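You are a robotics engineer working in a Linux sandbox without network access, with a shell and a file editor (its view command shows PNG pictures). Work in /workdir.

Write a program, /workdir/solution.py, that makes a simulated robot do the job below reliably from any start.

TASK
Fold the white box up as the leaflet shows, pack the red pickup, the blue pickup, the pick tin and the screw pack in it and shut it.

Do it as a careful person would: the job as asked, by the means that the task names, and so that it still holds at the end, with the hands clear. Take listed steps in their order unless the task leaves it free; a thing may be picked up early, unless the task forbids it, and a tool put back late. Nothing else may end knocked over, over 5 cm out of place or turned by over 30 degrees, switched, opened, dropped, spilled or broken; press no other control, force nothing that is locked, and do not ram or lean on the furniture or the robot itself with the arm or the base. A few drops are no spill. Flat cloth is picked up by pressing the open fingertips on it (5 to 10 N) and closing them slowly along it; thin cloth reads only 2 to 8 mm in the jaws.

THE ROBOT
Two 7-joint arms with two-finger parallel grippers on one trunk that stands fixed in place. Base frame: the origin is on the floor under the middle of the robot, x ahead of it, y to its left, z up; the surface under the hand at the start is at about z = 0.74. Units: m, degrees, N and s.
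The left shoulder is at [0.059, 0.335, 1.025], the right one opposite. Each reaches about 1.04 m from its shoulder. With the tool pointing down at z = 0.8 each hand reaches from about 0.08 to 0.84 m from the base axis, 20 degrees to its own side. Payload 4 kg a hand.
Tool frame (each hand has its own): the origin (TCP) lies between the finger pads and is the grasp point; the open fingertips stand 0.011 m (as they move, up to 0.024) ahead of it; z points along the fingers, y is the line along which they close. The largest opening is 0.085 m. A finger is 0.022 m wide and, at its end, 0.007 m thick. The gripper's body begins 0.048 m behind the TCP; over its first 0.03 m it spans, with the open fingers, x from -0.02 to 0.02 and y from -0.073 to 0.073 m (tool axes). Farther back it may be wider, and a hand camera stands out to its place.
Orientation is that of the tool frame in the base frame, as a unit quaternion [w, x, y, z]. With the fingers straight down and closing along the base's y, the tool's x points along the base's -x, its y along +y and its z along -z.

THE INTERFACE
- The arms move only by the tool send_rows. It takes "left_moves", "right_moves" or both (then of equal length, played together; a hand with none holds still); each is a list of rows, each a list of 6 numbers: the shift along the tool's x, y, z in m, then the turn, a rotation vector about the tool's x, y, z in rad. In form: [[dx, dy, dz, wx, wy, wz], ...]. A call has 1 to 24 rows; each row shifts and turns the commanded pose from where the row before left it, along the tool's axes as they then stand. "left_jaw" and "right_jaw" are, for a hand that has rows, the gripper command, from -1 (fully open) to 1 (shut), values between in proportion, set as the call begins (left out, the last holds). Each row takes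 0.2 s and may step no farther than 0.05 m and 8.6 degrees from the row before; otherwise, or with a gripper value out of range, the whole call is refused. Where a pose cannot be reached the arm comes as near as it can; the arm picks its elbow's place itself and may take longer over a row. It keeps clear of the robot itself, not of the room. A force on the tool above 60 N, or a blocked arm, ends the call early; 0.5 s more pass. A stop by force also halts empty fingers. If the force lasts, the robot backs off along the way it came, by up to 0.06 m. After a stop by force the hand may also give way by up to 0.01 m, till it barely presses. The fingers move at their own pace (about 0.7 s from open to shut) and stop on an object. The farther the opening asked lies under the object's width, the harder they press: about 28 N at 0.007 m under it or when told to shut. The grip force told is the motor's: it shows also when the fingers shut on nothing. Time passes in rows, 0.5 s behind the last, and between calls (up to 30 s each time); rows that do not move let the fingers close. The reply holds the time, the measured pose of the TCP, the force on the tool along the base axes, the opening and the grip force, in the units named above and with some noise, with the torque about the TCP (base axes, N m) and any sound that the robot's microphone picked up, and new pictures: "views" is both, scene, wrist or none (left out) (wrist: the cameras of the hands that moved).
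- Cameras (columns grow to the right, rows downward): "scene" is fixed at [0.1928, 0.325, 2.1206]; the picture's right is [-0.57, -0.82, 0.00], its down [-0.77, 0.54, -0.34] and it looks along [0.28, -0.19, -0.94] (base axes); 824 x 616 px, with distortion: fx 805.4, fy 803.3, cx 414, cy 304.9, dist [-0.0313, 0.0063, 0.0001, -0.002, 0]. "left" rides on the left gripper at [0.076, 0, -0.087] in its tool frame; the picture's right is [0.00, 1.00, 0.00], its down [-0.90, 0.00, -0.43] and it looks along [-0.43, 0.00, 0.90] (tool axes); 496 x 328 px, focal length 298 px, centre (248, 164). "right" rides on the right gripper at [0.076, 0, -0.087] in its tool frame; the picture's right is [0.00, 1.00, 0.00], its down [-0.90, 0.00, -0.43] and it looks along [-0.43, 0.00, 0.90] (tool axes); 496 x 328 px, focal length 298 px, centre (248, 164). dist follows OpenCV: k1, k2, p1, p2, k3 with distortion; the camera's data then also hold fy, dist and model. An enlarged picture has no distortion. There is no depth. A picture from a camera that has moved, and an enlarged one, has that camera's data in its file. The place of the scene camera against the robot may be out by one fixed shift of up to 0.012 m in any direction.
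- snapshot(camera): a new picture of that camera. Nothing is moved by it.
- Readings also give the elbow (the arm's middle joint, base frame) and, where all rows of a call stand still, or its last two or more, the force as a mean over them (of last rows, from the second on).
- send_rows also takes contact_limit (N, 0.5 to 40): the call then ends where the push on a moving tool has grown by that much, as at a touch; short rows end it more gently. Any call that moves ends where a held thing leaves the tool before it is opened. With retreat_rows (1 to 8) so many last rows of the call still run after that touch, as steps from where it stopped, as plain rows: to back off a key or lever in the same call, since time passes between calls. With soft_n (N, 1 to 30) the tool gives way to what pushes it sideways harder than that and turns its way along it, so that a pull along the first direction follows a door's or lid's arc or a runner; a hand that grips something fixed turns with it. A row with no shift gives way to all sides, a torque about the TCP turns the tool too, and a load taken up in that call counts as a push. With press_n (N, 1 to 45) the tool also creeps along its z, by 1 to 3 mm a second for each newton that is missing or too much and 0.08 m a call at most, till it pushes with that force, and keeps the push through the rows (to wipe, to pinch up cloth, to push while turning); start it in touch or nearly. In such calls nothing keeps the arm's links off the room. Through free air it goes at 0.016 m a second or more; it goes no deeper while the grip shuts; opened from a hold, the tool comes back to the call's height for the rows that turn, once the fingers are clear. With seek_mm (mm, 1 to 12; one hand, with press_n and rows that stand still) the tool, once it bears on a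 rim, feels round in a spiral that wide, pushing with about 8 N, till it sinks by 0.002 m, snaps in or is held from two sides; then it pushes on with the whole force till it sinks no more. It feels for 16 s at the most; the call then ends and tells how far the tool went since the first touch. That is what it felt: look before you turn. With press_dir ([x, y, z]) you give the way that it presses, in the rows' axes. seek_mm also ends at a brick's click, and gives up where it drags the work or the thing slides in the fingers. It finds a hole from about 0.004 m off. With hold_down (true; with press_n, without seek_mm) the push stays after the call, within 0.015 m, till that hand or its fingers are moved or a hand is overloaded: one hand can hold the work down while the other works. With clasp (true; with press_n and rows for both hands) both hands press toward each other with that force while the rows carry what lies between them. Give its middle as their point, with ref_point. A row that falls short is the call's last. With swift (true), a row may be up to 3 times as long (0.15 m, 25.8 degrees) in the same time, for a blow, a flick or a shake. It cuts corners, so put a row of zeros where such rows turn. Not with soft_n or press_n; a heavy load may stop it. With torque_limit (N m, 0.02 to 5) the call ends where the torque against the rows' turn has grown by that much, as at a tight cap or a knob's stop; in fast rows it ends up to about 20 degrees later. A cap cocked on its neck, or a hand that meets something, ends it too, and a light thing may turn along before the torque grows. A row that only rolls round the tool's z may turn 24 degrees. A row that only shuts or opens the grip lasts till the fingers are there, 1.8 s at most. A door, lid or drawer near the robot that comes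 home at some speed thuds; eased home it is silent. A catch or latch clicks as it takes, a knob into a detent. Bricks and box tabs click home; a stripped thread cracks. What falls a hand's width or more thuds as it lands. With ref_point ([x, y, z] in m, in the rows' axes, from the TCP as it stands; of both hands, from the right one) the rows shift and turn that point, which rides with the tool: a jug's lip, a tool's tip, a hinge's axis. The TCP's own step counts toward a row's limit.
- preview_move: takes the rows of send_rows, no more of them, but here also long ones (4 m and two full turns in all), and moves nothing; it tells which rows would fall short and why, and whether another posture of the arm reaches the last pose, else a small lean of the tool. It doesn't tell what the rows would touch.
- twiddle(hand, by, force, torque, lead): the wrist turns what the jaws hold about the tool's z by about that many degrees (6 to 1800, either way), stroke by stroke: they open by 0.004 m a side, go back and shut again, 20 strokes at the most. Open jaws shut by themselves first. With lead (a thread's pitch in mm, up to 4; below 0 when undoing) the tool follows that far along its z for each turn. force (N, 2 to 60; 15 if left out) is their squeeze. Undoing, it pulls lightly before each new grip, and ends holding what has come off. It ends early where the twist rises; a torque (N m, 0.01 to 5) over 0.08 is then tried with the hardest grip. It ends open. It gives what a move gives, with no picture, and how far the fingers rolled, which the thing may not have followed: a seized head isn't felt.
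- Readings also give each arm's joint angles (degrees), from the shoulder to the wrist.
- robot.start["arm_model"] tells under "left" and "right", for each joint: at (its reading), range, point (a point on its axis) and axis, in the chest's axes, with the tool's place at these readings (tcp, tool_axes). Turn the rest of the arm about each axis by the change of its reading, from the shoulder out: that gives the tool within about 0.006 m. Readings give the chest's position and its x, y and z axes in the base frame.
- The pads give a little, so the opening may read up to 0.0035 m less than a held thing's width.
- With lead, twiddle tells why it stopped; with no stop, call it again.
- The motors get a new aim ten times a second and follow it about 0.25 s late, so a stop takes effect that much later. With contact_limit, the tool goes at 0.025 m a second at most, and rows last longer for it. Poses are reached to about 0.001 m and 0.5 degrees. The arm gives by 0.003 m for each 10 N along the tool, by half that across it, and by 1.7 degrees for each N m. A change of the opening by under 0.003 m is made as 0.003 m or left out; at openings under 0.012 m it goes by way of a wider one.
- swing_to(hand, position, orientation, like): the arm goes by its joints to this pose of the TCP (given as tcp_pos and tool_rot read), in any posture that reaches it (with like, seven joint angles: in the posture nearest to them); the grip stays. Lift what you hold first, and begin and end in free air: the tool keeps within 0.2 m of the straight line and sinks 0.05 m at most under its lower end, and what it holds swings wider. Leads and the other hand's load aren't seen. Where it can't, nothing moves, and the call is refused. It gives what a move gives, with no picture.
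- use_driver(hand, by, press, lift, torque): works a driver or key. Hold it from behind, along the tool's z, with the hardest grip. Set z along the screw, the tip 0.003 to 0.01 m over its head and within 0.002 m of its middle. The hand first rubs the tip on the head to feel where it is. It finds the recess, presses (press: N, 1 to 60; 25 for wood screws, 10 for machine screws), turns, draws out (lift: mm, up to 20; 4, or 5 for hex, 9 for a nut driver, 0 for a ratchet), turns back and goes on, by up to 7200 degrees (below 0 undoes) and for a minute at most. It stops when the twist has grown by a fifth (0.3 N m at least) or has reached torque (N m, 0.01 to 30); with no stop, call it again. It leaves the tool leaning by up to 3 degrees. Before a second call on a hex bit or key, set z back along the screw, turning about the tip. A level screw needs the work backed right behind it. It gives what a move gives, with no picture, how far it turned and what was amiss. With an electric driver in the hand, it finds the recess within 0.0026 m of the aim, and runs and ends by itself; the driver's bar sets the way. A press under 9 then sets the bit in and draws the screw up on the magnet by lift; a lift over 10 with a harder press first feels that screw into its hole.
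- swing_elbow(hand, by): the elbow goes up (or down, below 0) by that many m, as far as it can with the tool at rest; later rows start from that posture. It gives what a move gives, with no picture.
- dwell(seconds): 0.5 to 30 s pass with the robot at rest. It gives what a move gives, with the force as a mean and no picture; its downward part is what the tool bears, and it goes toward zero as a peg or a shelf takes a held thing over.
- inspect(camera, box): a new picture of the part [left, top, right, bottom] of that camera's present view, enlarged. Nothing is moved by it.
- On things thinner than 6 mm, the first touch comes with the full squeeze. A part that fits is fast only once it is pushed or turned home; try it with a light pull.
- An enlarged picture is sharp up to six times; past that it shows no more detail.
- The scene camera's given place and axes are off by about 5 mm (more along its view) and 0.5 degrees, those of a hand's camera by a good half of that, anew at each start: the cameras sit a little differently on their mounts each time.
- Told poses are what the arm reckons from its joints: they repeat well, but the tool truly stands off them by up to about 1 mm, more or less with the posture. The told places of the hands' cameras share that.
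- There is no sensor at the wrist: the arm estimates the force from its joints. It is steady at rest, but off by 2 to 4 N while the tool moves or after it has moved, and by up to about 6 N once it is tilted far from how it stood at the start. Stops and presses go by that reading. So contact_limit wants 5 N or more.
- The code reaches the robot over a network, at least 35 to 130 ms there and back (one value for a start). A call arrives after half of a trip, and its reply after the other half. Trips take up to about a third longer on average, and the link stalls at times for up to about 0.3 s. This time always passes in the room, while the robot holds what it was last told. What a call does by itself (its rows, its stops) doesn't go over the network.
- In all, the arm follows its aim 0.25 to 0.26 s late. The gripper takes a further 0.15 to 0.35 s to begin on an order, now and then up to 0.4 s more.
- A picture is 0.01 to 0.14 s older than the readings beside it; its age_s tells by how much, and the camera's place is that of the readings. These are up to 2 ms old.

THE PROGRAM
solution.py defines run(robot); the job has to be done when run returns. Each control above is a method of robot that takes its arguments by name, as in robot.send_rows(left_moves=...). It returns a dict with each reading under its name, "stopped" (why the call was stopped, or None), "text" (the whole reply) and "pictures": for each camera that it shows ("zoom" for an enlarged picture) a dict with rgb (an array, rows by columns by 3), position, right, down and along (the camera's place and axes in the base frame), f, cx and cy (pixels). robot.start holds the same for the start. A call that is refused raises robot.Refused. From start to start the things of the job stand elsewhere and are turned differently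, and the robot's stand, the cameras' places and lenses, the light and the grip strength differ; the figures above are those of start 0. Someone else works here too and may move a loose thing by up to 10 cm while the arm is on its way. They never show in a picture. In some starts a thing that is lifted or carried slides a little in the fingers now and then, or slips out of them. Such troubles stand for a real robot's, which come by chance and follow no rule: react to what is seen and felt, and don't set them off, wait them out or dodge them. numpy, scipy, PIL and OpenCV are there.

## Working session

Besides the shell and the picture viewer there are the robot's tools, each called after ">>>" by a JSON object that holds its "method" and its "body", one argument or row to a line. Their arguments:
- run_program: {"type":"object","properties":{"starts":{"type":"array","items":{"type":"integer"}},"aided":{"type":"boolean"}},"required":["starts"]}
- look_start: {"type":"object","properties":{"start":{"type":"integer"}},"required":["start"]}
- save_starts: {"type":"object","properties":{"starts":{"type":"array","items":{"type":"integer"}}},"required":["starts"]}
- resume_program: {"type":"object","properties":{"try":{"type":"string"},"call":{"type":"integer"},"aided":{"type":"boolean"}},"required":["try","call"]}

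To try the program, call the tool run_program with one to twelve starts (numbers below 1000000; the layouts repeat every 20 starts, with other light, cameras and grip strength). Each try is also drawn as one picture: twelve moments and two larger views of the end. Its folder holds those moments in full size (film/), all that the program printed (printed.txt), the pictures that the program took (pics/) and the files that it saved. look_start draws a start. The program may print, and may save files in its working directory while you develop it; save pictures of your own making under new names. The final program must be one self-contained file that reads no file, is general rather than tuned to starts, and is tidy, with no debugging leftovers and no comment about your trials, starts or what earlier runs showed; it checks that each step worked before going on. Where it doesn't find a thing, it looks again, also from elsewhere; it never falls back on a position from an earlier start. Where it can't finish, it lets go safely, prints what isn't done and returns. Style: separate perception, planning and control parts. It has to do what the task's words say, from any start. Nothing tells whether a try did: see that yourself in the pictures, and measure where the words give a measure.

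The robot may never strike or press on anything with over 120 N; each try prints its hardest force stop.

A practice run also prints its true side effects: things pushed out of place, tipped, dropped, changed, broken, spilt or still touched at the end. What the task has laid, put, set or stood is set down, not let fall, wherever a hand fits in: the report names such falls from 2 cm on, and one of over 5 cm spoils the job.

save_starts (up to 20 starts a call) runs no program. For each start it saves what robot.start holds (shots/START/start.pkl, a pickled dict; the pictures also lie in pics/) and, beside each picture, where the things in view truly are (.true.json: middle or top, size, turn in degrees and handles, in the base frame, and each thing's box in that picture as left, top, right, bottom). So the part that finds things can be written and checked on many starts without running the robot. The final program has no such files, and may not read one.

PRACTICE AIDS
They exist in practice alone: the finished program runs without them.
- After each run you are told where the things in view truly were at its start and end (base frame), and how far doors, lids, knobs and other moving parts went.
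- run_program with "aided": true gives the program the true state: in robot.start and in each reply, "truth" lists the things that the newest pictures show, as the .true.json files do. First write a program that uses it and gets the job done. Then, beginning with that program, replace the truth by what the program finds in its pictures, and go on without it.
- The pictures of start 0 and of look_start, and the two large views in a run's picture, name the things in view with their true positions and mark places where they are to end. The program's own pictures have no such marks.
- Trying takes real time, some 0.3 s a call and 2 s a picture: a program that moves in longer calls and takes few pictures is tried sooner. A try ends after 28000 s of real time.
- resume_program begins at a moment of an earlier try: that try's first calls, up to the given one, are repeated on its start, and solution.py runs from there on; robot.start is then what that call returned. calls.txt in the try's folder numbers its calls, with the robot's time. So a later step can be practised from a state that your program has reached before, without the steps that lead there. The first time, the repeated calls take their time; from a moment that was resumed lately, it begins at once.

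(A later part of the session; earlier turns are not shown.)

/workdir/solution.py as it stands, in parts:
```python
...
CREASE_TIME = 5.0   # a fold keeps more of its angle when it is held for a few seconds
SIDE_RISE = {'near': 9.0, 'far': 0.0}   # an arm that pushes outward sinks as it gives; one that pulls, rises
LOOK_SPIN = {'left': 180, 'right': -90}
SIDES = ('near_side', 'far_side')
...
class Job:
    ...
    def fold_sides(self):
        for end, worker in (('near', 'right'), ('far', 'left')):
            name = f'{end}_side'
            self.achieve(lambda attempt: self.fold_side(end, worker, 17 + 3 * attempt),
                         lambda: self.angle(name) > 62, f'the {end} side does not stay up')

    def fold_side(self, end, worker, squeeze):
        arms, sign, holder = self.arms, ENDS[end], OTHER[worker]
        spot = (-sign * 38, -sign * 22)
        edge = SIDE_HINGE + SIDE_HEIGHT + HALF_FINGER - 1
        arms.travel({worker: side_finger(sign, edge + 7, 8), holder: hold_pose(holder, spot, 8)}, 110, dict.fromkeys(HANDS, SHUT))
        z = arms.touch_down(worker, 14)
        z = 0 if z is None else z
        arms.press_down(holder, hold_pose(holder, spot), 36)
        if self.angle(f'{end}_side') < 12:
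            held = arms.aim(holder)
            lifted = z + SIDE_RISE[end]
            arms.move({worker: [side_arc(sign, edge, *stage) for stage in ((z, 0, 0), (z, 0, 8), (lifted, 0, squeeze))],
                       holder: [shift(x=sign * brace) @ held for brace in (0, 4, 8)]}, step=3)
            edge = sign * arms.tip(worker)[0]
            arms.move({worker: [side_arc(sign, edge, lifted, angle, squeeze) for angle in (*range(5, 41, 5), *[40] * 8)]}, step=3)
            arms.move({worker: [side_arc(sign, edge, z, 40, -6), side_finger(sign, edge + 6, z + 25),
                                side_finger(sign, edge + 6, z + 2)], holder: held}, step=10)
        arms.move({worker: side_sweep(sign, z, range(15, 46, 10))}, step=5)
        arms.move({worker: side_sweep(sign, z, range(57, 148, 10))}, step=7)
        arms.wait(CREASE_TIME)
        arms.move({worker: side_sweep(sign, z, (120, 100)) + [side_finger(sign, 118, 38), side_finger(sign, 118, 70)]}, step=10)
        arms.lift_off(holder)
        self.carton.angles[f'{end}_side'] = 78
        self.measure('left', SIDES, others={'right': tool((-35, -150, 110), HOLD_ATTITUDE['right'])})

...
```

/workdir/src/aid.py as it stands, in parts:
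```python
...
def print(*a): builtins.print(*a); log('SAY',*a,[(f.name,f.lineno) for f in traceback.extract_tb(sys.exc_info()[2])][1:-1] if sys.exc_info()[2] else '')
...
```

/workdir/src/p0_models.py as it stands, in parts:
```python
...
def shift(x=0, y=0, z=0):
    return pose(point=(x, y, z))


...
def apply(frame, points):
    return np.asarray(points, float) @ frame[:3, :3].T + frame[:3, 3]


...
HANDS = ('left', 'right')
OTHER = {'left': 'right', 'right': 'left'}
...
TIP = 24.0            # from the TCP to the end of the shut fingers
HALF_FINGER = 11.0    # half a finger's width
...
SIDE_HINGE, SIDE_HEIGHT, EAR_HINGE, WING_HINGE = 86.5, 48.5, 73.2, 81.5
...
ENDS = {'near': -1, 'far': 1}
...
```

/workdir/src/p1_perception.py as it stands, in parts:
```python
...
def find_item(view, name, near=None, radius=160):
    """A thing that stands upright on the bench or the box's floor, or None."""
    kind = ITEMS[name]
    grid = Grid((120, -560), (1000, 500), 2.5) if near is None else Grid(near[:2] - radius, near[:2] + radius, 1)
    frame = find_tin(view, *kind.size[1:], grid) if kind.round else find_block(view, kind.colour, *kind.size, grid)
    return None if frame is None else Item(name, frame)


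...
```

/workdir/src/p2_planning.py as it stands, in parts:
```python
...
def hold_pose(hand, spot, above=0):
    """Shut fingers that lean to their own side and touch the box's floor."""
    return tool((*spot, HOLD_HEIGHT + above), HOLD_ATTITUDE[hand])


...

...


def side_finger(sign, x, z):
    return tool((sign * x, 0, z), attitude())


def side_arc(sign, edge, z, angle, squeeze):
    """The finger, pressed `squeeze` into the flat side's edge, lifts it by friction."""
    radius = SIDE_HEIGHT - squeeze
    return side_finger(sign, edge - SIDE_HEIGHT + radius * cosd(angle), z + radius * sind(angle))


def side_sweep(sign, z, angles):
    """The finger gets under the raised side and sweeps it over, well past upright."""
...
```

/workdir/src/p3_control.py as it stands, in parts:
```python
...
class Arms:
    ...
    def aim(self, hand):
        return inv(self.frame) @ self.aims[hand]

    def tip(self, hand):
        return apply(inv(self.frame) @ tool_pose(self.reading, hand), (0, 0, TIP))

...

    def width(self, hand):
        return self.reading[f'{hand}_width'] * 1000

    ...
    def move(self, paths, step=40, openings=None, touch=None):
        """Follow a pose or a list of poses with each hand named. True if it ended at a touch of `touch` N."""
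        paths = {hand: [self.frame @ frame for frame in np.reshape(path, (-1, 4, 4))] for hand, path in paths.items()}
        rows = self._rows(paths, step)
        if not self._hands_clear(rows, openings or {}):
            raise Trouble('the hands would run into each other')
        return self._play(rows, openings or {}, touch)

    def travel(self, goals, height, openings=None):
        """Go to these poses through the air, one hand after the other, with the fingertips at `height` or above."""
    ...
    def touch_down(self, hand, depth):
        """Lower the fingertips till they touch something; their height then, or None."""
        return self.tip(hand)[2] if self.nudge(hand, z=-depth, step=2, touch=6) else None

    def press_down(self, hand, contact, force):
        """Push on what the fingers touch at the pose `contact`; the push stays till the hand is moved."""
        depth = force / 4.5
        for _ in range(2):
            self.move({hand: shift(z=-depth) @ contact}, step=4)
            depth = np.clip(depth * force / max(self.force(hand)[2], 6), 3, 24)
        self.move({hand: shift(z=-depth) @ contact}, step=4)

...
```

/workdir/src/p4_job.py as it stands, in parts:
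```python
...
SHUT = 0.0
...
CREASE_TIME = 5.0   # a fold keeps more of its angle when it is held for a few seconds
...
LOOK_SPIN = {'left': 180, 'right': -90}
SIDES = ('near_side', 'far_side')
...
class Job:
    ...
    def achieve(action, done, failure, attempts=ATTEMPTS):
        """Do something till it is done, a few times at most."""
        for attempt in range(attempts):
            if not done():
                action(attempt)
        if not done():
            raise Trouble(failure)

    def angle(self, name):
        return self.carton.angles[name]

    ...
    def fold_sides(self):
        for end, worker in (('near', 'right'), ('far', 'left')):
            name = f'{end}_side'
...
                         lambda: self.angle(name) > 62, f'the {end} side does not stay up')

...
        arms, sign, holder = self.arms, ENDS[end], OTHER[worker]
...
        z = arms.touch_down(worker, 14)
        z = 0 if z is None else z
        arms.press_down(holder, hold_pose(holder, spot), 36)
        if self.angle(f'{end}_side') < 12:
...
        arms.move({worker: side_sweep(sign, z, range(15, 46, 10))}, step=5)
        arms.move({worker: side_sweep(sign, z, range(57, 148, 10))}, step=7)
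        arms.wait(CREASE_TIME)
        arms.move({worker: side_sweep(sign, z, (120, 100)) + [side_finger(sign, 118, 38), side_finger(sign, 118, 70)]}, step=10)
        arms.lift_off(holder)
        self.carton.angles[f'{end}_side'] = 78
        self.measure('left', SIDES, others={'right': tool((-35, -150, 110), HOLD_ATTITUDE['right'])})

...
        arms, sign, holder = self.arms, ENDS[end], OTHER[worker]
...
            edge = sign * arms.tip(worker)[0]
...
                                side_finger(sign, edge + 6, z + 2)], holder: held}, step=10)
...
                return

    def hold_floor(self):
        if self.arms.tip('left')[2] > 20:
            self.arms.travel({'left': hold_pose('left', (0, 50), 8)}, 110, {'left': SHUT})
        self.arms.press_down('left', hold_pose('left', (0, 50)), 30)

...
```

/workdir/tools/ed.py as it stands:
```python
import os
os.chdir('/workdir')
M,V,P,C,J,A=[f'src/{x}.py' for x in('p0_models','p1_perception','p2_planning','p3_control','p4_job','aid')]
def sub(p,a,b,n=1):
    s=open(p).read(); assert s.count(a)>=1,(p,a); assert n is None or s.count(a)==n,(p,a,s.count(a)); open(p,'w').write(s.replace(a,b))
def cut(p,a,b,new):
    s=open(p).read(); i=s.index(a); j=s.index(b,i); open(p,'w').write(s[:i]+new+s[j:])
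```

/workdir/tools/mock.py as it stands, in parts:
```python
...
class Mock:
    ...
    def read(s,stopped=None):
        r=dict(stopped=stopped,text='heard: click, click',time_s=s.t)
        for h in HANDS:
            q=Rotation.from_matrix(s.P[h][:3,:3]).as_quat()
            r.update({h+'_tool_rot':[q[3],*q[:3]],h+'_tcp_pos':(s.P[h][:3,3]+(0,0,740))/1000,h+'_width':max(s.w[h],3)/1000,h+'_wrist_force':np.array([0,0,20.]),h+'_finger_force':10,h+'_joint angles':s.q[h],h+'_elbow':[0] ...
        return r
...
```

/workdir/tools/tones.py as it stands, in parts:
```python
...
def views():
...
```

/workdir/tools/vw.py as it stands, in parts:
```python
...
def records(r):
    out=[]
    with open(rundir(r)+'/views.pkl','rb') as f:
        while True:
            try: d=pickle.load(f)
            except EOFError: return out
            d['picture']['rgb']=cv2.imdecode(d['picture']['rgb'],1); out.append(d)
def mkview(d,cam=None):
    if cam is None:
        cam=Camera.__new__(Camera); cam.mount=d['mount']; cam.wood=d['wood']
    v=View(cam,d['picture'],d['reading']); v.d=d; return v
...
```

```bash
cd /workdir && python3 - <<'E'
exec(open('tools/ed.py').read())
sub(J,"SIDE_RISE = {'near': 9.0, 'far': 0.0}   # an arm that pushes outward sinks as it gives; one that pulls, rises\n",
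      "SIDE_SQUEEZE = {'near': 12, 'far': 17}  # how far a fingertip aims into the edge of a side to lift it\n")
sub(J,"self.achieve(lambda attempt: self.fold_side(end, worker, 17 + 3 * attempt),","self.achieve(lambda attempt: self.fold_side(end, worker),")
s=open(J).read()
a=s.index("    def fold_side(self, end, worker, squeeze):"); b=s.index("        arms.move({worker: side_sweep(sign, z, range(15, 46, 10))}, step=5)")
s=s[:a]+'''    def fold_side(self, end, worker):
        arms, sign, holder = self.arms, ENDS[end], OTHER[worker]
        spot = (-sign * 38, -sign * 12)
        arms.travel({worker: side_finger(sign, SIDE_EDGE + 7, 8), holder: hold_pose(holder, spot, 8)}, 110, dict.fromkeys(HANDS, SHUT))
        z = arms.touch_down(worker, 14)
        z = 0 if z is None else z
        arms.press_down(holder, hold_pose(holder, spot), 36)
        if self.angle(f'{end}_side') < 12:
            self.lift_side(end, worker, z)
'''+s[b:]
s=s.replace('''    def hold_floor(self):''','''    def lift_side(self, end, worker, z):
        """Push a fingertip against the edge of a flat side and lift it by friction; again if the edge slips off."""
        arms, sign, holder = self.arms, ENDS[end], OTHER[worker]
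        held, edge = arms.aim(holder), SIDE_EDGE
        for squeeze in SIDE_SQUEEZE[end] + np.array([0, 2, -2, 4]):
            arms.move({worker: [side_arc(sign, edge, z, 0, depth) for depth in (-6, 0, squeeze)],
                       holder: [held, held, shift(x=0.45 * sign * squeeze) @ held]}, step=3)
            edge = sign * arms.tip(worker)[0]
            arms.move({worker: [side_arc(sign, edge, z, angle, squeeze) for angle in (*range(6, 43, 6), *[42] * 8)]}, step=3)
            held_back = sign * arms.lag(worker)[0] > 3
            arms.move({worker: [side_arc(sign, edge, z, 42, -6), side_finger(sign, edge + 6, z + 25),
                                side_finger(sign, edge + 6, z + 2)], holder: held}, step=10)
            if held_back:
                return

    def hold_floor(self):''')
open(J,'w').write(s)
sub(P,"def side_finger(sign, x, z):","SIDE_EDGE = SIDE_HINGE + SIDE_HEIGHT + HALF_FINGER - 1\n\n\ndef side_finger(sign, x, z):")
sub(C,"    def width(self, hand):",'''    def lag(self, hand):
        """How far the fingertip stands off its aim."""
        return self.tip(hand) - apply(self.aim(hand), (0, 0, TIP))

    def width(self, hand):''')
E
grep -n "J-\?[0-9]*,-\?[0-9]*,-\?[0-9]*,-\?[0-9]*" -o -h runs/087_start44/log.txt | head -3; python3 - <<'E'
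import pickle,glob,numpy as np
for h in('left','right'):
    Q=[]
    for f in glob.glob('/workdir/runs/081_start*/views.pkl'):
        with open(f,'rb') as g:
            try:
                while 1:
                    r=pickle.load(g); Q.append(r['reading'][h+'_joint angles'])
            except EOFError: pass
    Q=np.array(Q); print(h,np.percentile(Q,[0,2,50,98,100],axis=0).round())
E
grep -n "LOCATE\|PICK" runs/081_start47/log.txt | cut -c1-200 | head
```

```text
2:J-3,28,44,-66
4:J-3,28,44,-67
5:J6,-72,45,148
left [[ -32.  -18.  -69.   64.  -56.   28. -151.]
 [ -25.  -18.  -48.   64.  -49.   30.  -75.]
 [  10.   10.   -0.  104.    0.   53.   -1.]
 [  52.   55.    5.  126.   28.  100.  167.]
 [  54.   56.   64.  129.   34.  100.  167.]]
right [[ -45.  -13.  -82.   33.  -73.  -81. -174.]
 [ -37.   -5.  -69.   44.  -39.  -61.  -86.]
 [   8.   43.  -40.   91.   11.   49.   53.]
 [  51.   68.   42.  127.  125.   85.  153.]
 [  70.   72.   68.  138.  169.   88.  154.]]
197:  PICK red pickup True pitch0 roll0 open60 yaw-85 room9.8 gap9.8
211:  LOCATE 308_locate blue pickup [492 -74 10] yaw50 up[0 0 100] (89, 38, 21) TRUE [490 -74 10] 50.0 0 [89 38 21]
216:  PICK blue pickup True pitch0 roll0 open60 yaw-130 room9.8 gap9.8
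230:  PICK pick tin True pitch0 roll0 open70 yaw-60 room11.0 gap11.0
244:  PICK screw pack True pitch-12 roll0 open58 yaw-13 room9.5 gap9.5
```

```bash
cd /workdir && cat src/p1_perception.py | sed -n 1,524p
```

```text
# --------------------------------------------------------------------------------------------
# Perception
# --------------------------------------------------------------------------------------------

def tool_pose(reading, hand):
    w, x, y, z = reading[f'{hand}_tool_rot']
    point = np.array(reading[f'{hand}_tcp_pos']) * 1000 - (0, 0, BENCH_HEIGHT)
    return pose(Rotation.from_quat([x, y, z, w]).as_matrix(), point)


class Camera:
    """What is learnt about a hand's camera: its error of mounting and the colour of the bench in it."""

    def __init__(self, rgb):
        self.mount = np.zeros(6)
        tones = self.tones(rgb).reshape(-1, 3)
        warm = tones[(tones[:, 0] - tones[:, 1] > 0.35) & (tones[:, 2] > 3.8)]
        self.wood = np.median(warm if len(warm) > 500 else tones, axis=0)

    @staticmethod
    def tones(rgb):
        """Redness, blueness and brightness, all logarithmic."""
        red, green, blue = cv2.split(np.log(cv2.GaussianBlur(rgb.astype(np.float32), (0, 0), 0.8) + 4))
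        return np.dstack([red - green, blue - green, green])


class View:
    """A hand camera's picture, with the places of both grippers when it was taken."""

    def __init__(self, camera, picture, reading):
        self.camera = camera
        self.picture = picture
        self.told = pose(np.c_[picture['right'], picture['down'], picture['along']],
                         np.array(picture['position']) * 1000 - (0, 0, BENCH_HEIGHT))
        self.grippers = [(tool_pose(reading, hand), reading[f'{hand}_width'] * 1000) for hand in HANDS]
        self.white = self._whiteness()
        self.masks = self._colour_masks()
        self.clear = self._clear_of_grippers()

    def eye(self):
        mount = self.camera.mount
        return self.told @ pose(cv2.Rodrigues(np.radians(mount[3:]))[0], mount[:3])

    def project(self, points):
        """Column and row of bench points; pixel centres lie at whole numbers."""
        local = apply(inv(self.eye()), points)
        depth = np.maximum(local[..., 2], 1.0)
        x, y = local[..., 0] / depth, local[..., 1] / depth
        picture = self.picture
        k1, k2, p1, p2, k3 = picture.get('dist', np.zeros(5))
        r2 = np.minimum(x * x + y * y, 2.0)
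        gain = 1 + r2 * (k1 + r2 * (k2 + r2 * k3))
        x, y = x * gain + 2 * p1 * x * y + p2 * (r2 + 2 * x * x), y * gain + 2 * p2 * x * y + p1 * (r2 + 2 * y * y)
        return np.stack([picture['cx'] + picture['f'] * x, picture['cy'] + picture.get('fy', picture['f']) * y], -1) - 0.5

    @staticmethod
    def sample(image, pixels):
        pixels = np.clip(pixels, -1e4, 1e4).astype(np.float32)
        return cv2.remap(image, pixels[..., 0], pixels[..., 1], cv2.INTER_LINEAR)

    def _whiteness(self):
        """About 1 on lit card, and 0 on wood and brown cut edges, whether lit or in shadow."""
        red, _, blue = cv2.split(cv2.GaussianBlur(self.picture['rgb'].astype(np.float32), (0, 0), 0.6))
        white = blue - red * np.exp(self.camera.wood[1] - self.camera.wood[0])
        return (white / max(np.percentile(white, 95), 40)).astype(np.float32)

    def _colour_masks(self):
        red, blue, light = cv2.split((Camera.tones(self.picture['rgb']) - self.camera.wood).astype(np.float32))
        masks = {
            'wood': (np.abs(red + 0.3 * blue) < 0.11) & (blue > -0.42) & (blue < 0.13 + 0.2 * np.clip(light + 0.3, -0.3, 0.2)) & (light > -1.2),
            'card': (np.abs(red + 0.19) < 0.16) & (blue > 0.2) & (blue < 0.56) & (light > -0.75),
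            'red': (red + 0.62 * blue > 0.38) & (blue > -0.3) & (red > 0.1),
            'blue': (blue - 0.5 * red > 0.73) & (blue > 0.5),
            'green': (red + 0.4 * blue < -0.23) & (blue < 0.42) & (red < -0.3),
            'gold': (blue < -0.33) & (np.abs(red) < 0.45) & (light > -1.5),
            'yellowish': (blue < -0.15) & (np.abs(red) < 0.4) & (light > -1.0),
            'black': (light < -0.35) & (blue > 0.0) & (np.abs(red + 0.15) < 0.3),
        }
        return {name: mask.astype(np.float32) for name, mask in masks.items()}

    def _clear_of_grippers(self):
        clear = np.ones(self.white.shape, np.float32)
        to_eye = inv(self.eye())
        for frame, opening in self.grippers:
            for block in gripper_blocks(opening):
                ticks = [np.linspace(low - 2, high + 2, 4) for low, high in block]
                points = apply(frame, np.stack(np.meshgrid(*ticks), -1).reshape(-1, 3))
                points = points[apply(to_eye, points)[:, 2] > 25]
                if len(points) > 2:
                    cv2.fillConvexPoly(clear, cv2.convexHull(np.round(self.project(points)).astype(np.int32)), 0)
        clear[[0, -1]] = clear[:, [0, -1]] = 0
        return clear

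    def clear_of_walls(self, carton):
        """Where neither a gripper nor a wall of the tray can hide anything."""
        clear, places = self.clear.copy(), carton.places()
        for name in TRAY_WALLS:
            if carton.angles[name] > 45:
                corners = np.concatenate([raised(PANELS[name].outline, z) for z in (-1, 2 * HALF_CARD + 1)])
                cv2.fillConvexPoly(clear, cv2.convexHull(np.round(self.project(apply(places[name], corners))).astype(np.int32)), 0)
        return clear


class Grid:
    """A top view of a part of the bench; rows run along y and columns along x."""

    def __init__(self, low, high, cell):
        self.low, self.cell = np.array(low, float), cell
        self.points = np.stack(np.meshgrid(np.arange(low[0], high[0], cell), np.arange(low[1], high[1], cell)), -1)
        self.shape = self.points.shape[:2]

    def cells(self, points):
        return (np.asarray(points, float)[..., :2] - self.low) / self.cell

    def at(self, image, points):
        cells = np.round(self.cells(points)).astype(int)
        return image[np.clip(cells[..., 1], 0, self.shape[0] - 1), np.clip(cells[..., 0], 0, self.shape[1] - 1)]

    def drawn(self, polygons, margin=0):
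        image = np.zeros(self.shape, np.uint8)
        for polygon in polygons:
            cv2.fillPoly(image, [np.round(self.cells(polygon) * 16).astype(np.int32)], 1, shift=4)
        return self.distance(image > 0) <= margin

    def distance(self, mask):
        """How far each cell is from the mask."""
        return cv2.distanceTransform((~mask).astype(np.uint8), cv2.DIST_L2, cv2.DIST_MASK_PRECISE) * self.cell

    def seen(self, view, colour, z=0.0):
        """Where the view shows that colour at height z, and where it shows the bench at all."""
        pixels = view.project(raised(self.points, z))
        clear = view.sample(view.clear, pixels) > 0.99
        return (view.sample(view.masks[colour], pixels) > 0.5) & clear, clear


BENCH = Grid((60, -620), (1060, 860), 4)


def blank_polygons(frame):
    return [apply(frame, raised(panel.outline)) for panel in PANELS.values()]


def find_blank(views):
    """The rough pose of the flat blank anywhere on the bench, or None."""
    card, seen = np.sum([BENCH.seen(view, 'card', 3) for view in views], axis=0)
    evidence = ((2 * card - seen) / np.maximum(seen, 1)).astype(np.float32)
    stamp = Grid((-280, -280), (281, 281), BENCH.cell)
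    border = stamp.shape[0] // 2
    evidence = np.pad(evidence, border)
    best_score, best = 0.9, None
    for yaw in range(-180, 180, 3):
        centred = pose(rz(yaw)) @ shift(y=-64)
        polygons = blank_polygons(centred)
        inside = stamp.drawn(polygons)
        around = stamp.drawn(polygons, 20) & ~inside
        template = (inside / inside.sum() - around / around.sum()).astype(np.float32)
        _, score, _, (column, row) = cv2.minMaxLoc(cv2.matchTemplate(evidence, template, cv2.TM_CCORR))
        if score > best_score:
            best_score, best = score, shift(*BENCH.points[row, column]) @ centred
    return best


def find_item(view, name, near=None, radius=160):
    """A thing that stands upright on the bench or the box's floor, or None."""
    kind = ITEMS[name]
    grid = Grid((120, -560), (1000, 500), 2.5) if near is None else Grid(near[:2] - radius, near[:2] + radius, 1)
    frame = find_tin(view, *kind.size[1:], grid) if kind.round else find_block(view, kind.colour, *kind.size, grid)
    return None if frame is None else Item(name, frame)


def find_tin(view, width, height, grid):
    """The tin is known by its black label within a golden rim."""
    def mean(mask, inner, outer):
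        ticks = np.arange(-int(outer / grid.cell), int(outer / grid.cell) + 1) * grid.cell
        radius = np.hypot(*np.meshgrid(ticks, ticks))
        ring = ((radius >= inner) & (radius <= outer)).astype(np.float32)
        return cv2.filter2D(mask.astype(np.float32), -1, ring / ring.sum(), borderType=cv2.BORDER_CONSTANT)

    black, clear = grid.seen(view, 'black', height)
    gold, _ = grid.seen(view, 'yellowish', height)
    score = mean(black, 9, LABEL_RADIUS) - mean(black, LABEL_RADIUS + 1, width / 2 - 2)
    score[(mean(gold, LABEL_RADIUS + 1, width / 2 - 1) < 0.3) | (mean(clear, 0, LABEL_RADIUS + 4) < 0.98)] = 0
    if score.max() < 0.3:
        return None
    peak = norm(grid.points - grid.points.reshape(-1, 2)[score.argmax()], axis=2) < 6
    return level_pose(*np.average(grid.points[peak], 0, np.maximum(score[peak] - 0.8 * score.max(), 0)), 0)


def find_block(view, colour, length, width, height, grid):
    """A block of one colour stands where its outlines at the heights of its top and its foot overlap."""
    tops, clear = grid.seen(view, colour, height)
    feet, _ = grid.seen(view, colour, 2)
    hidden = grid.distance(~clear) < 2 * grid.cell
    best_error, best = 16, None
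    for outline in blobs(tops, grid):
        top = cv2.fillConvexPoly(np.zeros(grid.shape, np.uint8), outline, 1) > 0
        for foot_outline in blobs(feet, grid):
            both = top & (cv2.fillConvexPoly(np.zeros(grid.shape, np.uint8), foot_outline, 1) > 0)
            if both.sum() * grid.cell ** 2 < 0.5 * length * width or (both & hidden).any():
                continue
            centre, sides, yaw = cv2.minAreaRect(grid.points[both].astype(np.float32))
            error = abs(max(sides) + grid.cell - length) + abs(min(sides) + grid.cell - width)
            if error < best_error:
                best_error, best = error, level_pose(*centre, yaw + 90 * (sides[1] > sides[0]))
    return best


def blobs(mask, grid, least=1000):
    """Convex outlines, in cells, of the mask's patches that are about as large as a thing to pack."""
    size = int(5 / grid.cell) | 1
    mask = cv2.morphologyEx(mask.astype(np.uint8), cv2.MORPH_CLOSE, np.ones((size, size), np.uint8))
    hulls = [cv2.convexHull(c) for c in cv2.findContours(mask, cv2.RETR_EXTERNAL, cv2.CHAIN_APPROX_SIMPLE)[0]]
    return [hull for hull in hulls if least < cv2.contourArea(hull) * grid.cell ** 2 < 8000]


SILHOUETTE_LEVEL = 15.0
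COMPASS = np.array([cosd(np.arange(0, 360, 15)), sind(np.arange(0, 360, 15))])


def silhouette(view, name, near, radius):
    """The patch of a thing's colour that is nearest to a point, as it falls on a level plane, or None."""
    grid = Grid(near[:2] - radius, near[:2] + radius, radius / 180)
    mask = opened(grid.seen(view, ITEMS[name].colour, SILHOUETTE_LEVEL)[0], int(3 / grid.cell) | 1)
    outlines = [grid.low + grid.cell * hull[:, 0] for hull in blobs(mask, grid, 600)]
    return min(outlines, key=lambda outline: norm(outline.mean(0) - near[:2]), default=None)


class Silhouettes:
    """How well a thing's pose, given by its middle and a rotation vector, suits what some views show of it."""

    def __init__(self, name, views, outlines, carton):
        self.eyes = np.array([view.eye()[:3, 3] for view in outlines])[:, None]
        self.extents = np.array([(outline @ COMPASS).max(0) + 0.5 for outline in outlines.values()])
        self.depths, self.unhidden = {}, []
        for view in views:
            clear = view.clear_of_walls(carton)
            background = (view.masks['wood'] * (view in outlines) + view.masks['card']) * clear
            self.depths[view] = cv2.distanceTransform(background.astype(np.uint8), cv2.DIST_L2, 3)
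            if view in outlines:
                beyond = outlines[view][(outlines[view] @ COMPASS).argmax(0)] + 4 * COMPASS.T
                self.unhidden.extend(view.sample(clear, view.project(raised(beyond, SILHOUETTE_LEVEL))[None])[0])
        item = Item(name, np.eye(4))
        self.body = np.concatenate([rim([item.outline()], 15) + (0, 0, side * item.height / 2) for side in (-1, 1)])

    def points(self, values):
        return self.body @ cv2.Rodrigues(values[3:])[0].T + values[:3]

    def excess(self, points):
        """By how much the thing would stand out of its silhouettes, all round each."""
        cast = self.eyes + (points - self.eyes) * (self.eyes[..., 2:] - SILHOUETTE_LEVEL) / (self.eyes[..., 2:] - points[:, 2:])
        return ((cast[..., :2] @ COMPASS).max(1) - self.extents).ravel()

    def errors(self, values, give):
        """The thing must fill its silhouettes and stay above the bench.

        Less surely, it stands out of them nowhere, covers neither wood nor card, and rests on a face.
        """
        points = self.points(values)
        excess, lowest = self.excess(points), points[:, 2].min()
        covered = np.concatenate([view.sample(depth, view.project(points)[None])[0] for view, depth in self.depths.items()])
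        unrest = 16 * np.sort(np.abs(cv2.Rodrigues(values[3:])[0][2]))[:2]
        doubts = [weight * give * np.tanh(error / give) for weight, error in
                  ((0.5, excess * self.unhidden), (0.6, covered), (2, unrest))]
        return np.concatenate([np.minimum(excess, 0), [3 * min(lowest, 0), 0.2 * max(lowest - 3, 0)], *doubts])

    def improved(self, values, give, steps):
        return least_squares(self.errors, values, x_scale=(1, 1, 1, 0.03, 0.03, 0.03), diff_step=1e-3, max_nfev=steps, args=(give,))


def fit_item(views, name, near, carton):
    """A thing that may lie any way up, from views of it from several sides, or None."""
    outlines = {view: silhouette(view, name, near, 160) for view in views}
    outlines = {view: outline for view, outline in outlines.items() if outline is not None}
    if len(outlines) < 2:
        return None
    model = Silhouettes(name, views, outlines, carton)
    middle = np.mean([outline.mean(0) for outline in outlines.values()], 0)
    guesses = [np.r_[middle, 25, Rotation.from_euler('xyz', angles, degrees=True).as_rotvec()]
               for angles in product((1, 45, 89, 135), (1, -40, 40, 89), range(5, 180, 20))]
    rough = sorted((model.improved(guess, 8, 5) for guess in guesses), key=lambda fit: fit.cost)
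    best = min((model.improved(fit.x, 2, 30) for fit in rough[:16]), key=lambda fit: fit.cost).x
    excess = model.excess(model.points(best))
    if excess.min() < -6 or np.mean(excess < 3) < 0.35:
        return None
    return lying_item(name, cv2.Rodrigues(best[3:])[0], best[:3])


def lying_item(name, rotation, middle):
    """The thing with its axes named anew: x along it, y across it and as level as can be, and z upward."""
    length, width, height = ITEMS[name].size
    along, across, up = rotation.T
    if ITEMS[name].round:
        across = unit(np.cross((0, 0, 1), up))
        along = np.cross(across, up)
    elif abs(across[2]) > abs(up[2]) + 0.15:
        across, width, height = up, height, width
    across = across * np.copysign(1, np.cross(along, across)[2])
    frame = pose(np.c_[along, across, np.cross(along, across)], middle)
    if frame[2, 2] > cosd(10):
        frame = pose(rz(yaw_of(frame)), (*middle[:2], height / 2 if middle[2] < height / 2 + 8 else middle[2]))
    return Item(name, frame @ shift(z=-height / 2), (length, width, height))


def opened(mask, size):
    """The mask without its parts that are narrower than so many cells."""
    return cv2.morphologyEx(mask.astype(np.uint8), cv2.MORPH_OPEN, np.ones((size, size), np.uint8)) > 0


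class Bench:
    """The bench top as seen from several sides: its extent and what stands on it besides the job's things."""

    def __init__(self, views, blank, items):
        votes, seen = np.sum([BENCH.seen(view, 'wood') for view in views], axis=0)
        x, y = BENCH.points[..., 0], BENCH.points[..., 1]
        surely_wood = opened(votes > 0.55 * seen, 2)
        self.front = x[:, surely_wood.sum(0) * BENCH.cell > 150].min()
        self.wall = y[surely_wood.sum(1) * BENCH.cell > 100].max()
        own = BENCH.drawn(blank_polygons(blank), 10) | BENCH.drawn([item.footprint() for item in items], 18)
        blocked = opened((~(surely_wood | own) & (x > self.front + 10)) | (y > self.wall), 2)
        tall = opened(blocked, 22)
        self.room = BENCH.distance(blocked)
        self.headroom = BENCH.distance(tall)


def dotted(line, spacing=6.0):
    """Points along a chain of straight edges, clear of the corners, and the edges' directions there."""
    points, along = [], []
    for start, end in zip(np.array(line[:-1], float), np.array(line[1:], float)):
        count = int(norm(end - start) / spacing)
        points += [start + (end - start) * (k + 0.5) / count for k in range(count)]
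        along += [unit(end - start)] * count
    return raised(np.reshape(points, (-1, 2)), HALF_CARD), raised(np.reshape(along, (-1, 2)))


def cut_edges(name):
    """Points on a panel's cut edges, with the direction that leads off the card."""
    panel = PANELS[name]
    points, along = (np.concatenate(part) for part in zip(*map(dotted, panel.cuts or [[]])))
    outward = np.cross(along, (0, 0, 1))
    if name != 'base':
        outline = np.float32(panel.outline)
        inward = [cv2.pointPolygonTest(outline, tuple(p[:2]), False) > 0 for p in points + 1.5 * outward]
        outward[np.array(inward, bool)] *= -1
    return points, outward


BLANK_GRID = Grid((-145, -190), (145, 320), 1)
PANEL_MAPS = {name: BLANK_GRID.drawn([panel.outline], 1) for name, panel in PANELS.items()}
CUT_EDGES = {name: cut_edges(name) for name in PANELS}
CREASES = {name: dotted([panel.outline[0], panel.outline[-1]])[0] for name, panel in PANELS.items() if name != 'base'}


class Outline:
    """The points of the box's edges that a view should show, and the way off the card at each."""

    def __init__(self, view, places):
        self.view, self.places = view, places
        self.eye = view.eye()[:3, 3]
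        cuts = [self._cut_edge(name) for name in PANELS]
        folds = [self._fold(name) for name in CREASES]
        panels, points, along, outward = (np.concatenate(part) for part in zip(*cuts, *folds))
        is_fold = np.arange(len(points)) >= sum(len(cut[0]) for cut in cuts)
        pixels = view.project(points)
        tangents = view.project(points + along) - pixels
        normals = tangents[:, ::-1] * (1, -1) / np.maximum(norm(tangents, axis=1, keepdims=True), 1e-6)
        normals *= np.sign(np.sum((view.project(points + outward) - pixels) * normals, axis=1, keepdims=True))
        shown = (view.sample(view.clear, pixels[None])[0] > 0.99) & (norm(tangents, axis=1) > 0.25)
        shown &= ~self._meets_card(points, 0, 0.985) & ~(is_fold & self._meets_card(points + 3 * outward, 0, np.inf))
        self.panels, self.points, self.pixels, self.normals = (a[shown] for a in (panels, points, pixels, normals))

    def _cut_edge(self, name):
        """The cut edges of the face that is turned to the camera."""
        place = self.places[name]
        points, outward = CUT_EDGES[name]
        rays = apply(inv(place), self.eye) - points
        facing = rays[:, 2] / norm(rays, axis=1)
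        points = points + np.outer(np.sign(facing), (0, 0, HALF_CARD))
        points, outward = apply(place, points[abs(facing) > 0.06]), outward[abs(facing) > 0.06] @ place[:3, :3].T
        return np.full(len(points), name, object), points, np.cross(outward, place[:3, 2]), outward

    def _fold(self, name):
        """A crease, where both of its panels lie to one side of it in the picture."""
        panel, place = PANELS[name], self.places[name]
        flat_way = np.cross((0, 0, 1), panel.axis)
        child, parent = place[:3, :3] @ flat_way, -self.places[panel.parent][:3, :3] @ flat_way
        points, axis = apply(place, CREASES[name]), place[:3, :3] @ panel.axis
        across = unit(np.cross(axis, self.eye - points[0]))
        outward = -across * np.sign(across @ (child + parent))
        count = len(points) if max(outward @ child, outward @ parent) < 0.03 else 0
        return (np.full(count, name, object), points[:count] + HALF_CARD * outward,
                np.tile(axis, (count, 1)), np.tile(outward, (count, 1)))

    def _meets_card(self, points, nearest, farthest):
        """Whether the rays from the camera to these points meet a panel between two shares of the way."""
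        met = np.zeros(len(points), bool)
        for name, place in self.places.items():
            to_blank = inv(place)
            eye, ends = apply(to_blank, self.eye), apply(to_blank, points)
            share = (eye[2] - HALF_CARD) / (eye[2] - ends[:, 2] + 1e-9)
            hits = np.clip(eye + share[:, None] * (ends - eye), -1e4, 1e4)
            met |= (share > nearest) & (share < farthest) & BLANK_GRID.at(PANEL_MAPS[name], hits)
        return met

    def search(self, reach):
        """The distance in pixels to the best drop in whiteness near each point, and that drop."""
        if not len(self.points):
            return np.zeros(0), np.zeros(0)
        offsets = np.arange(-reach - 1.5, reach + 1.6, 0.5)
        across = self.pixels[:, None] + offsets[:, None] * self.normals[:, None]
        tangents = self.normals[:, None, ::-1] * (1, -1)
        profile = np.mean([self.view.sample(self.view.white, across + k * tangents) for k in (-1.5, 0, 1.5)], axis=0)
        drops, offsets = profile[:, :-4] - profile[:, 4:], offsets[2:-2]
        best = 1 + np.argmax(np.minimum(drops, 0.3 + 0.2 * drops)[:, 1:-1] * (1 - 0.3 * abs(offsets[1:-1]) / reach), axis=1)
        before, peak, after = (drops[np.arange(len(best)), best + k] for k in (-1, 0, 1))
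        fraction = np.clip((before - after) / np.minimum(2 * (before - 2 * peak + after), -1e-6), -1, 1)
        return offsets[best] + 0.5 * fraction, peak

    def support(self):
        """For each point, from 0 to 1, how well the picture shows an edge there."""
        return np.clip(self.search(1.0)[1] / 0.22, 0, 1)

    def slopes(self, velocities):
        """How fast the edges move across themselves in the picture, for each field of velocities."""
        return np.sum((self.view.project(self.points + 0.01 * velocities) - self.pixels) * self.normals, axis=-1).T / 0.01

    def spin(self, point, axis):
        """The points' velocities for one degree about an axis."""
        return np.radians(np.cross(axis, self.points - point))


def refine(carton, views, spreads, cameras=(), reaches=(9, 5, 3, 2, 2)):
    """Fit the box's pose, the hinges in `spreads` and these cameras' mounts to the edges in the views."""
    def values():
        return np.concatenate([carton.frame[:2, 3], [yaw_of(carton.frame)], [carton.angles[name] for name in spreads],
                               *[camera.mount for camera in cameras]])

    def fields(outline):
        slide = [np.broadcast_to(axis, outline.points.shape) for axis in np.eye(3)[:2]]
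        slide.append(outline.spin(carton.frame[:3, 3], (0, 0, 1)))
        for name in spreads:
            place, panel = outline.places[name], PANELS[name]
            moved = np.array([name in lineage(other) for other in outline.panels])
            slide.append(outline.spin(apply(place, panel.pivot), place[:3, :3] @ panel.axis) * moved[:, None])
        for camera in cameras:
            axes = -outline.view.eye()[:3, :3].T * (camera is outline.view.camera)
            slide += [np.broadcast_to(axis, outline.points.shape) for axis in axes]
            slide += [outline.spin(outline.eye, axis) for axis in axes]
        return np.array(slide)

    expected = values()
    expected[len(expected) - 6 * len(cameras):] = 0
    stiffness = 1 / np.array([20, 20, 10, *spreads.values(), *[3, 3, 3, 0.3, 0.3, 0.3] * len(cameras)]) ** 2
    for reach in reaches:
        outlines = [outline for outline in (Outline(view, carton.places()) for view in views) if len(outline.points)]
        if not outlines:
            return
        slopes = np.concatenate([outline.slopes(fields(outline)) for outline in outlines])
        offsets, drops = np.concatenate([outline.search(reach) for outline in outlines], axis=1)
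        step = np.zeros(len(expected))
        for scale in (reach, reach / 2, reach / 4, reach / 4):
            weights = 0.3 * np.clip(drops / 0.15 - 0.5, 0, 1) / (1 + ((offsets - slopes @ step) / max(scale, 0.8)) ** 2) ** 2
            step = np.linalg.solve(slopes.T * weights @ slopes + np.diag(stiffness),
                                   slopes.T * weights @ offsets + stiffness * (expected - values()))
        fitted = values() + step
        carton.frame = level_pose(*fitted[:3])
        carton.angles.update(zip(spreads, fitted[3:]))
        for camera, mount in zip(cameras, fitted[3 + len(spreads):].reshape(-1, 6)):
            camera.mount = mount


def agreement(views, places):
    """The count of edge points that the views bear out, less those that they belie, and the share borne out."""
    support = np.concatenate([Outline(view, places).support() for view in views])
    return np.sum(support - 0.45), np.sum(support) / max(len(support), 40)


def relocate(carton, view):
    """Search the bench around the box's last pose for the pose that suits the view best."""
    white = cv2.GaussianBlur(np.minimum(view.white, 0.6) * view.clear, (0, 0), 2.5)
    outline = Outline(view, carton.places())
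    inside, outside = (apply(inv(carton.frame), outline.points[::3]), 5 * outline.normals[::3])
    ticks = np.arange(-126, 127, 6.0)
    moves = raised(np.stack(np.meshgrid(ticks, ticks), -1).reshape(-1, 1, 2))
    best_score, best = -np.inf, carton.frame
    for yaw in range(-42, 43, 3) if len(inside) else ():
        frame = carton.frame @ pose(rz(yaw))
        pixels = view.project(apply(frame, inside) + moves)
        scores = (view.sample(white, pixels - outside) - view.sample(white, pixels + outside)).sum(1)
        if scores.max() > best_score:
            best_score, best = scores.max(), shift(*moves[scores.argmax(), 0]) @ frame
    carton.frame = best


def fit_carton(carton, views, hinges=()):
    """Update the box's pose and angles from the views; `hinges` may be anywhere. False if they do not show it."""
    def settle():
        spreads = {name: 2 for name, angle in carton.angles.items() if angle > 10}
        refine(carton, views, {**spreads, **dict.fromkeys(hinges, 6)})
        for name in hinges:
            trials = [carton.angles[name], *range(0, 130, 3)]
            scores = [agreement(views, carton.places(**{name: angle}))[0] for angle in trials]
            if max(scores) > scores[0] + 4:
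                carton.angles[name] = float(trials[np.argmax(scores)])
        if hinges:
            refine(carton, views, {**spreads, **dict.fromkeys(hinges, 6)}, reaches=(4, 2, 2))
        return agreement(views, carton.places()), carton.frame, carton.angles

    frame, angles = carton.frame, dict(carton.angles)
    fits = [settle()]
    if fits[0][0][1] < 0.7:
        carton.frame, carton.angles = frame, dict(angles)
        relocate(carton, views[0])
        fits.append(settle())
    (_, share), carton.frame, carton.angles = max(fits, key=lambda fit: fit[0][0])
    if share < 0.5:
        carton.frame, carton.angles = frame, angles
    return share >= 0.5


def calibrate_cameras(carton, views):
    """Find the hand cameras' mounting errors from views of the flat blank from several sides."""
    refine(carton, views, {}, reaches=(12, 8))
    refine(carton, views, {}, list({id(view.camera): view.camera for view in views}.values()), (8, 5, 3, 2, 2))
```

```bash
cd /workdir && cat tools/vw.py; cat > /tmp/t.py <<'E'
exec(open('/workdir/tools/vw.py').read())
R=[r for r in records('runs/081_start47') if 'sight' in r['tag']]
print([r['tag'] for r in R])
ims=[]
for r in R[:4]:
    v=mkview(r); ims.append(cv2.cvtColor(v.picture['rgb'],cv2.COLOR_RGB2BGR))
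    for n in ('red pickup','blue pickup'):
        t=r['truth'].get(n)
        if t: i=find_item(v,n,np.array(t['centre'])*1000-(0,0,740)); print(r['tag'],n,t['centre'],None if i is None else i.middle.round())
cv2.imwrite('/tmp/a.jpg',np.hstack(ims[:2]))
E
python3 /tmp/t.py
```

```text
"""helpers for offline work on saved views"""
import glob,pickle,sys,cv2,numpy as np
exec(''.join(open(f).read() for f in sorted(glob.glob('/workdir/src/p*.py'))))
np.set_printoptions(suppress=True,linewidth=200,precision=1)
def rundir(r):
    r,_,k=r.partition('.'); return sorted(glob.glob(f'/workdir/runs/{r}_start{k or "*"}'))[0]
def records(r):
    out=[]
    with open(rundir(r)+'/views.pkl','rb') as f:
        while True:
            try: d=pickle.load(f)
            except EOFError: return out
            d['picture']['rgb']=cv2.imdecode(d['picture']['rgb'],1); out.append(d)
def mkview(d,cam=None):
    if cam is None:
        cam=Camera.__new__(Camera); cam.mount=d['mount']; cam.wood=d['wood']
    v=View(cam,d['picture'],d['reading']); v.d=d; return v
def sheet(ims,cols,path='/tmp/a.jpg'):
    ims=list(ims); ims+=[np.zeros_like(ims[0])]*(-len(ims)%cols)
    cv2.imwrite(path,np.vstack([np.hstack(ims[i:i+cols]) for i in range(0,len(ims),cols)])[...,::-1],[1,88])Traceback (most recent call last):
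  File "/tmp/t.py", line 2, in <module>
    R=[r for r in records('runs/081_start47') if 'sight' in r['tag']]
                  ~~~~~~~^^^^^^^^^^^^^^^^^^^^
  File "<string>", line 9, in records
  File "<string>", line 6, in rundir
IndexError: list index out of range
```

```bash
cd /workdir && sed -i "s#runs/081_start47#081.47#" /tmp/t.py && python3 /tmp/t.py
```

```text
['290_sight', '305_sight', '332_sight', '347_sight']
290_sight red pickup [0.572, -0.117, 0.75] [ 573. -118.   10.]
290_sight blue pickup [0.49, -0.074, 0.75] None
305_sight red pickup [0.441, 0.146, 0.753] None
305_sight blue pickup [0.49, -0.074, 0.75] None
332_sight red pickup [0.441, 0.146, 0.753] None
332_sight blue pickup [0.443, 0.088, 0.753] None
347_sight red pickup [0.441, 0.146, 0.753] None
347_sight blue pickup [0.443, 0.089, 0.753] None
```

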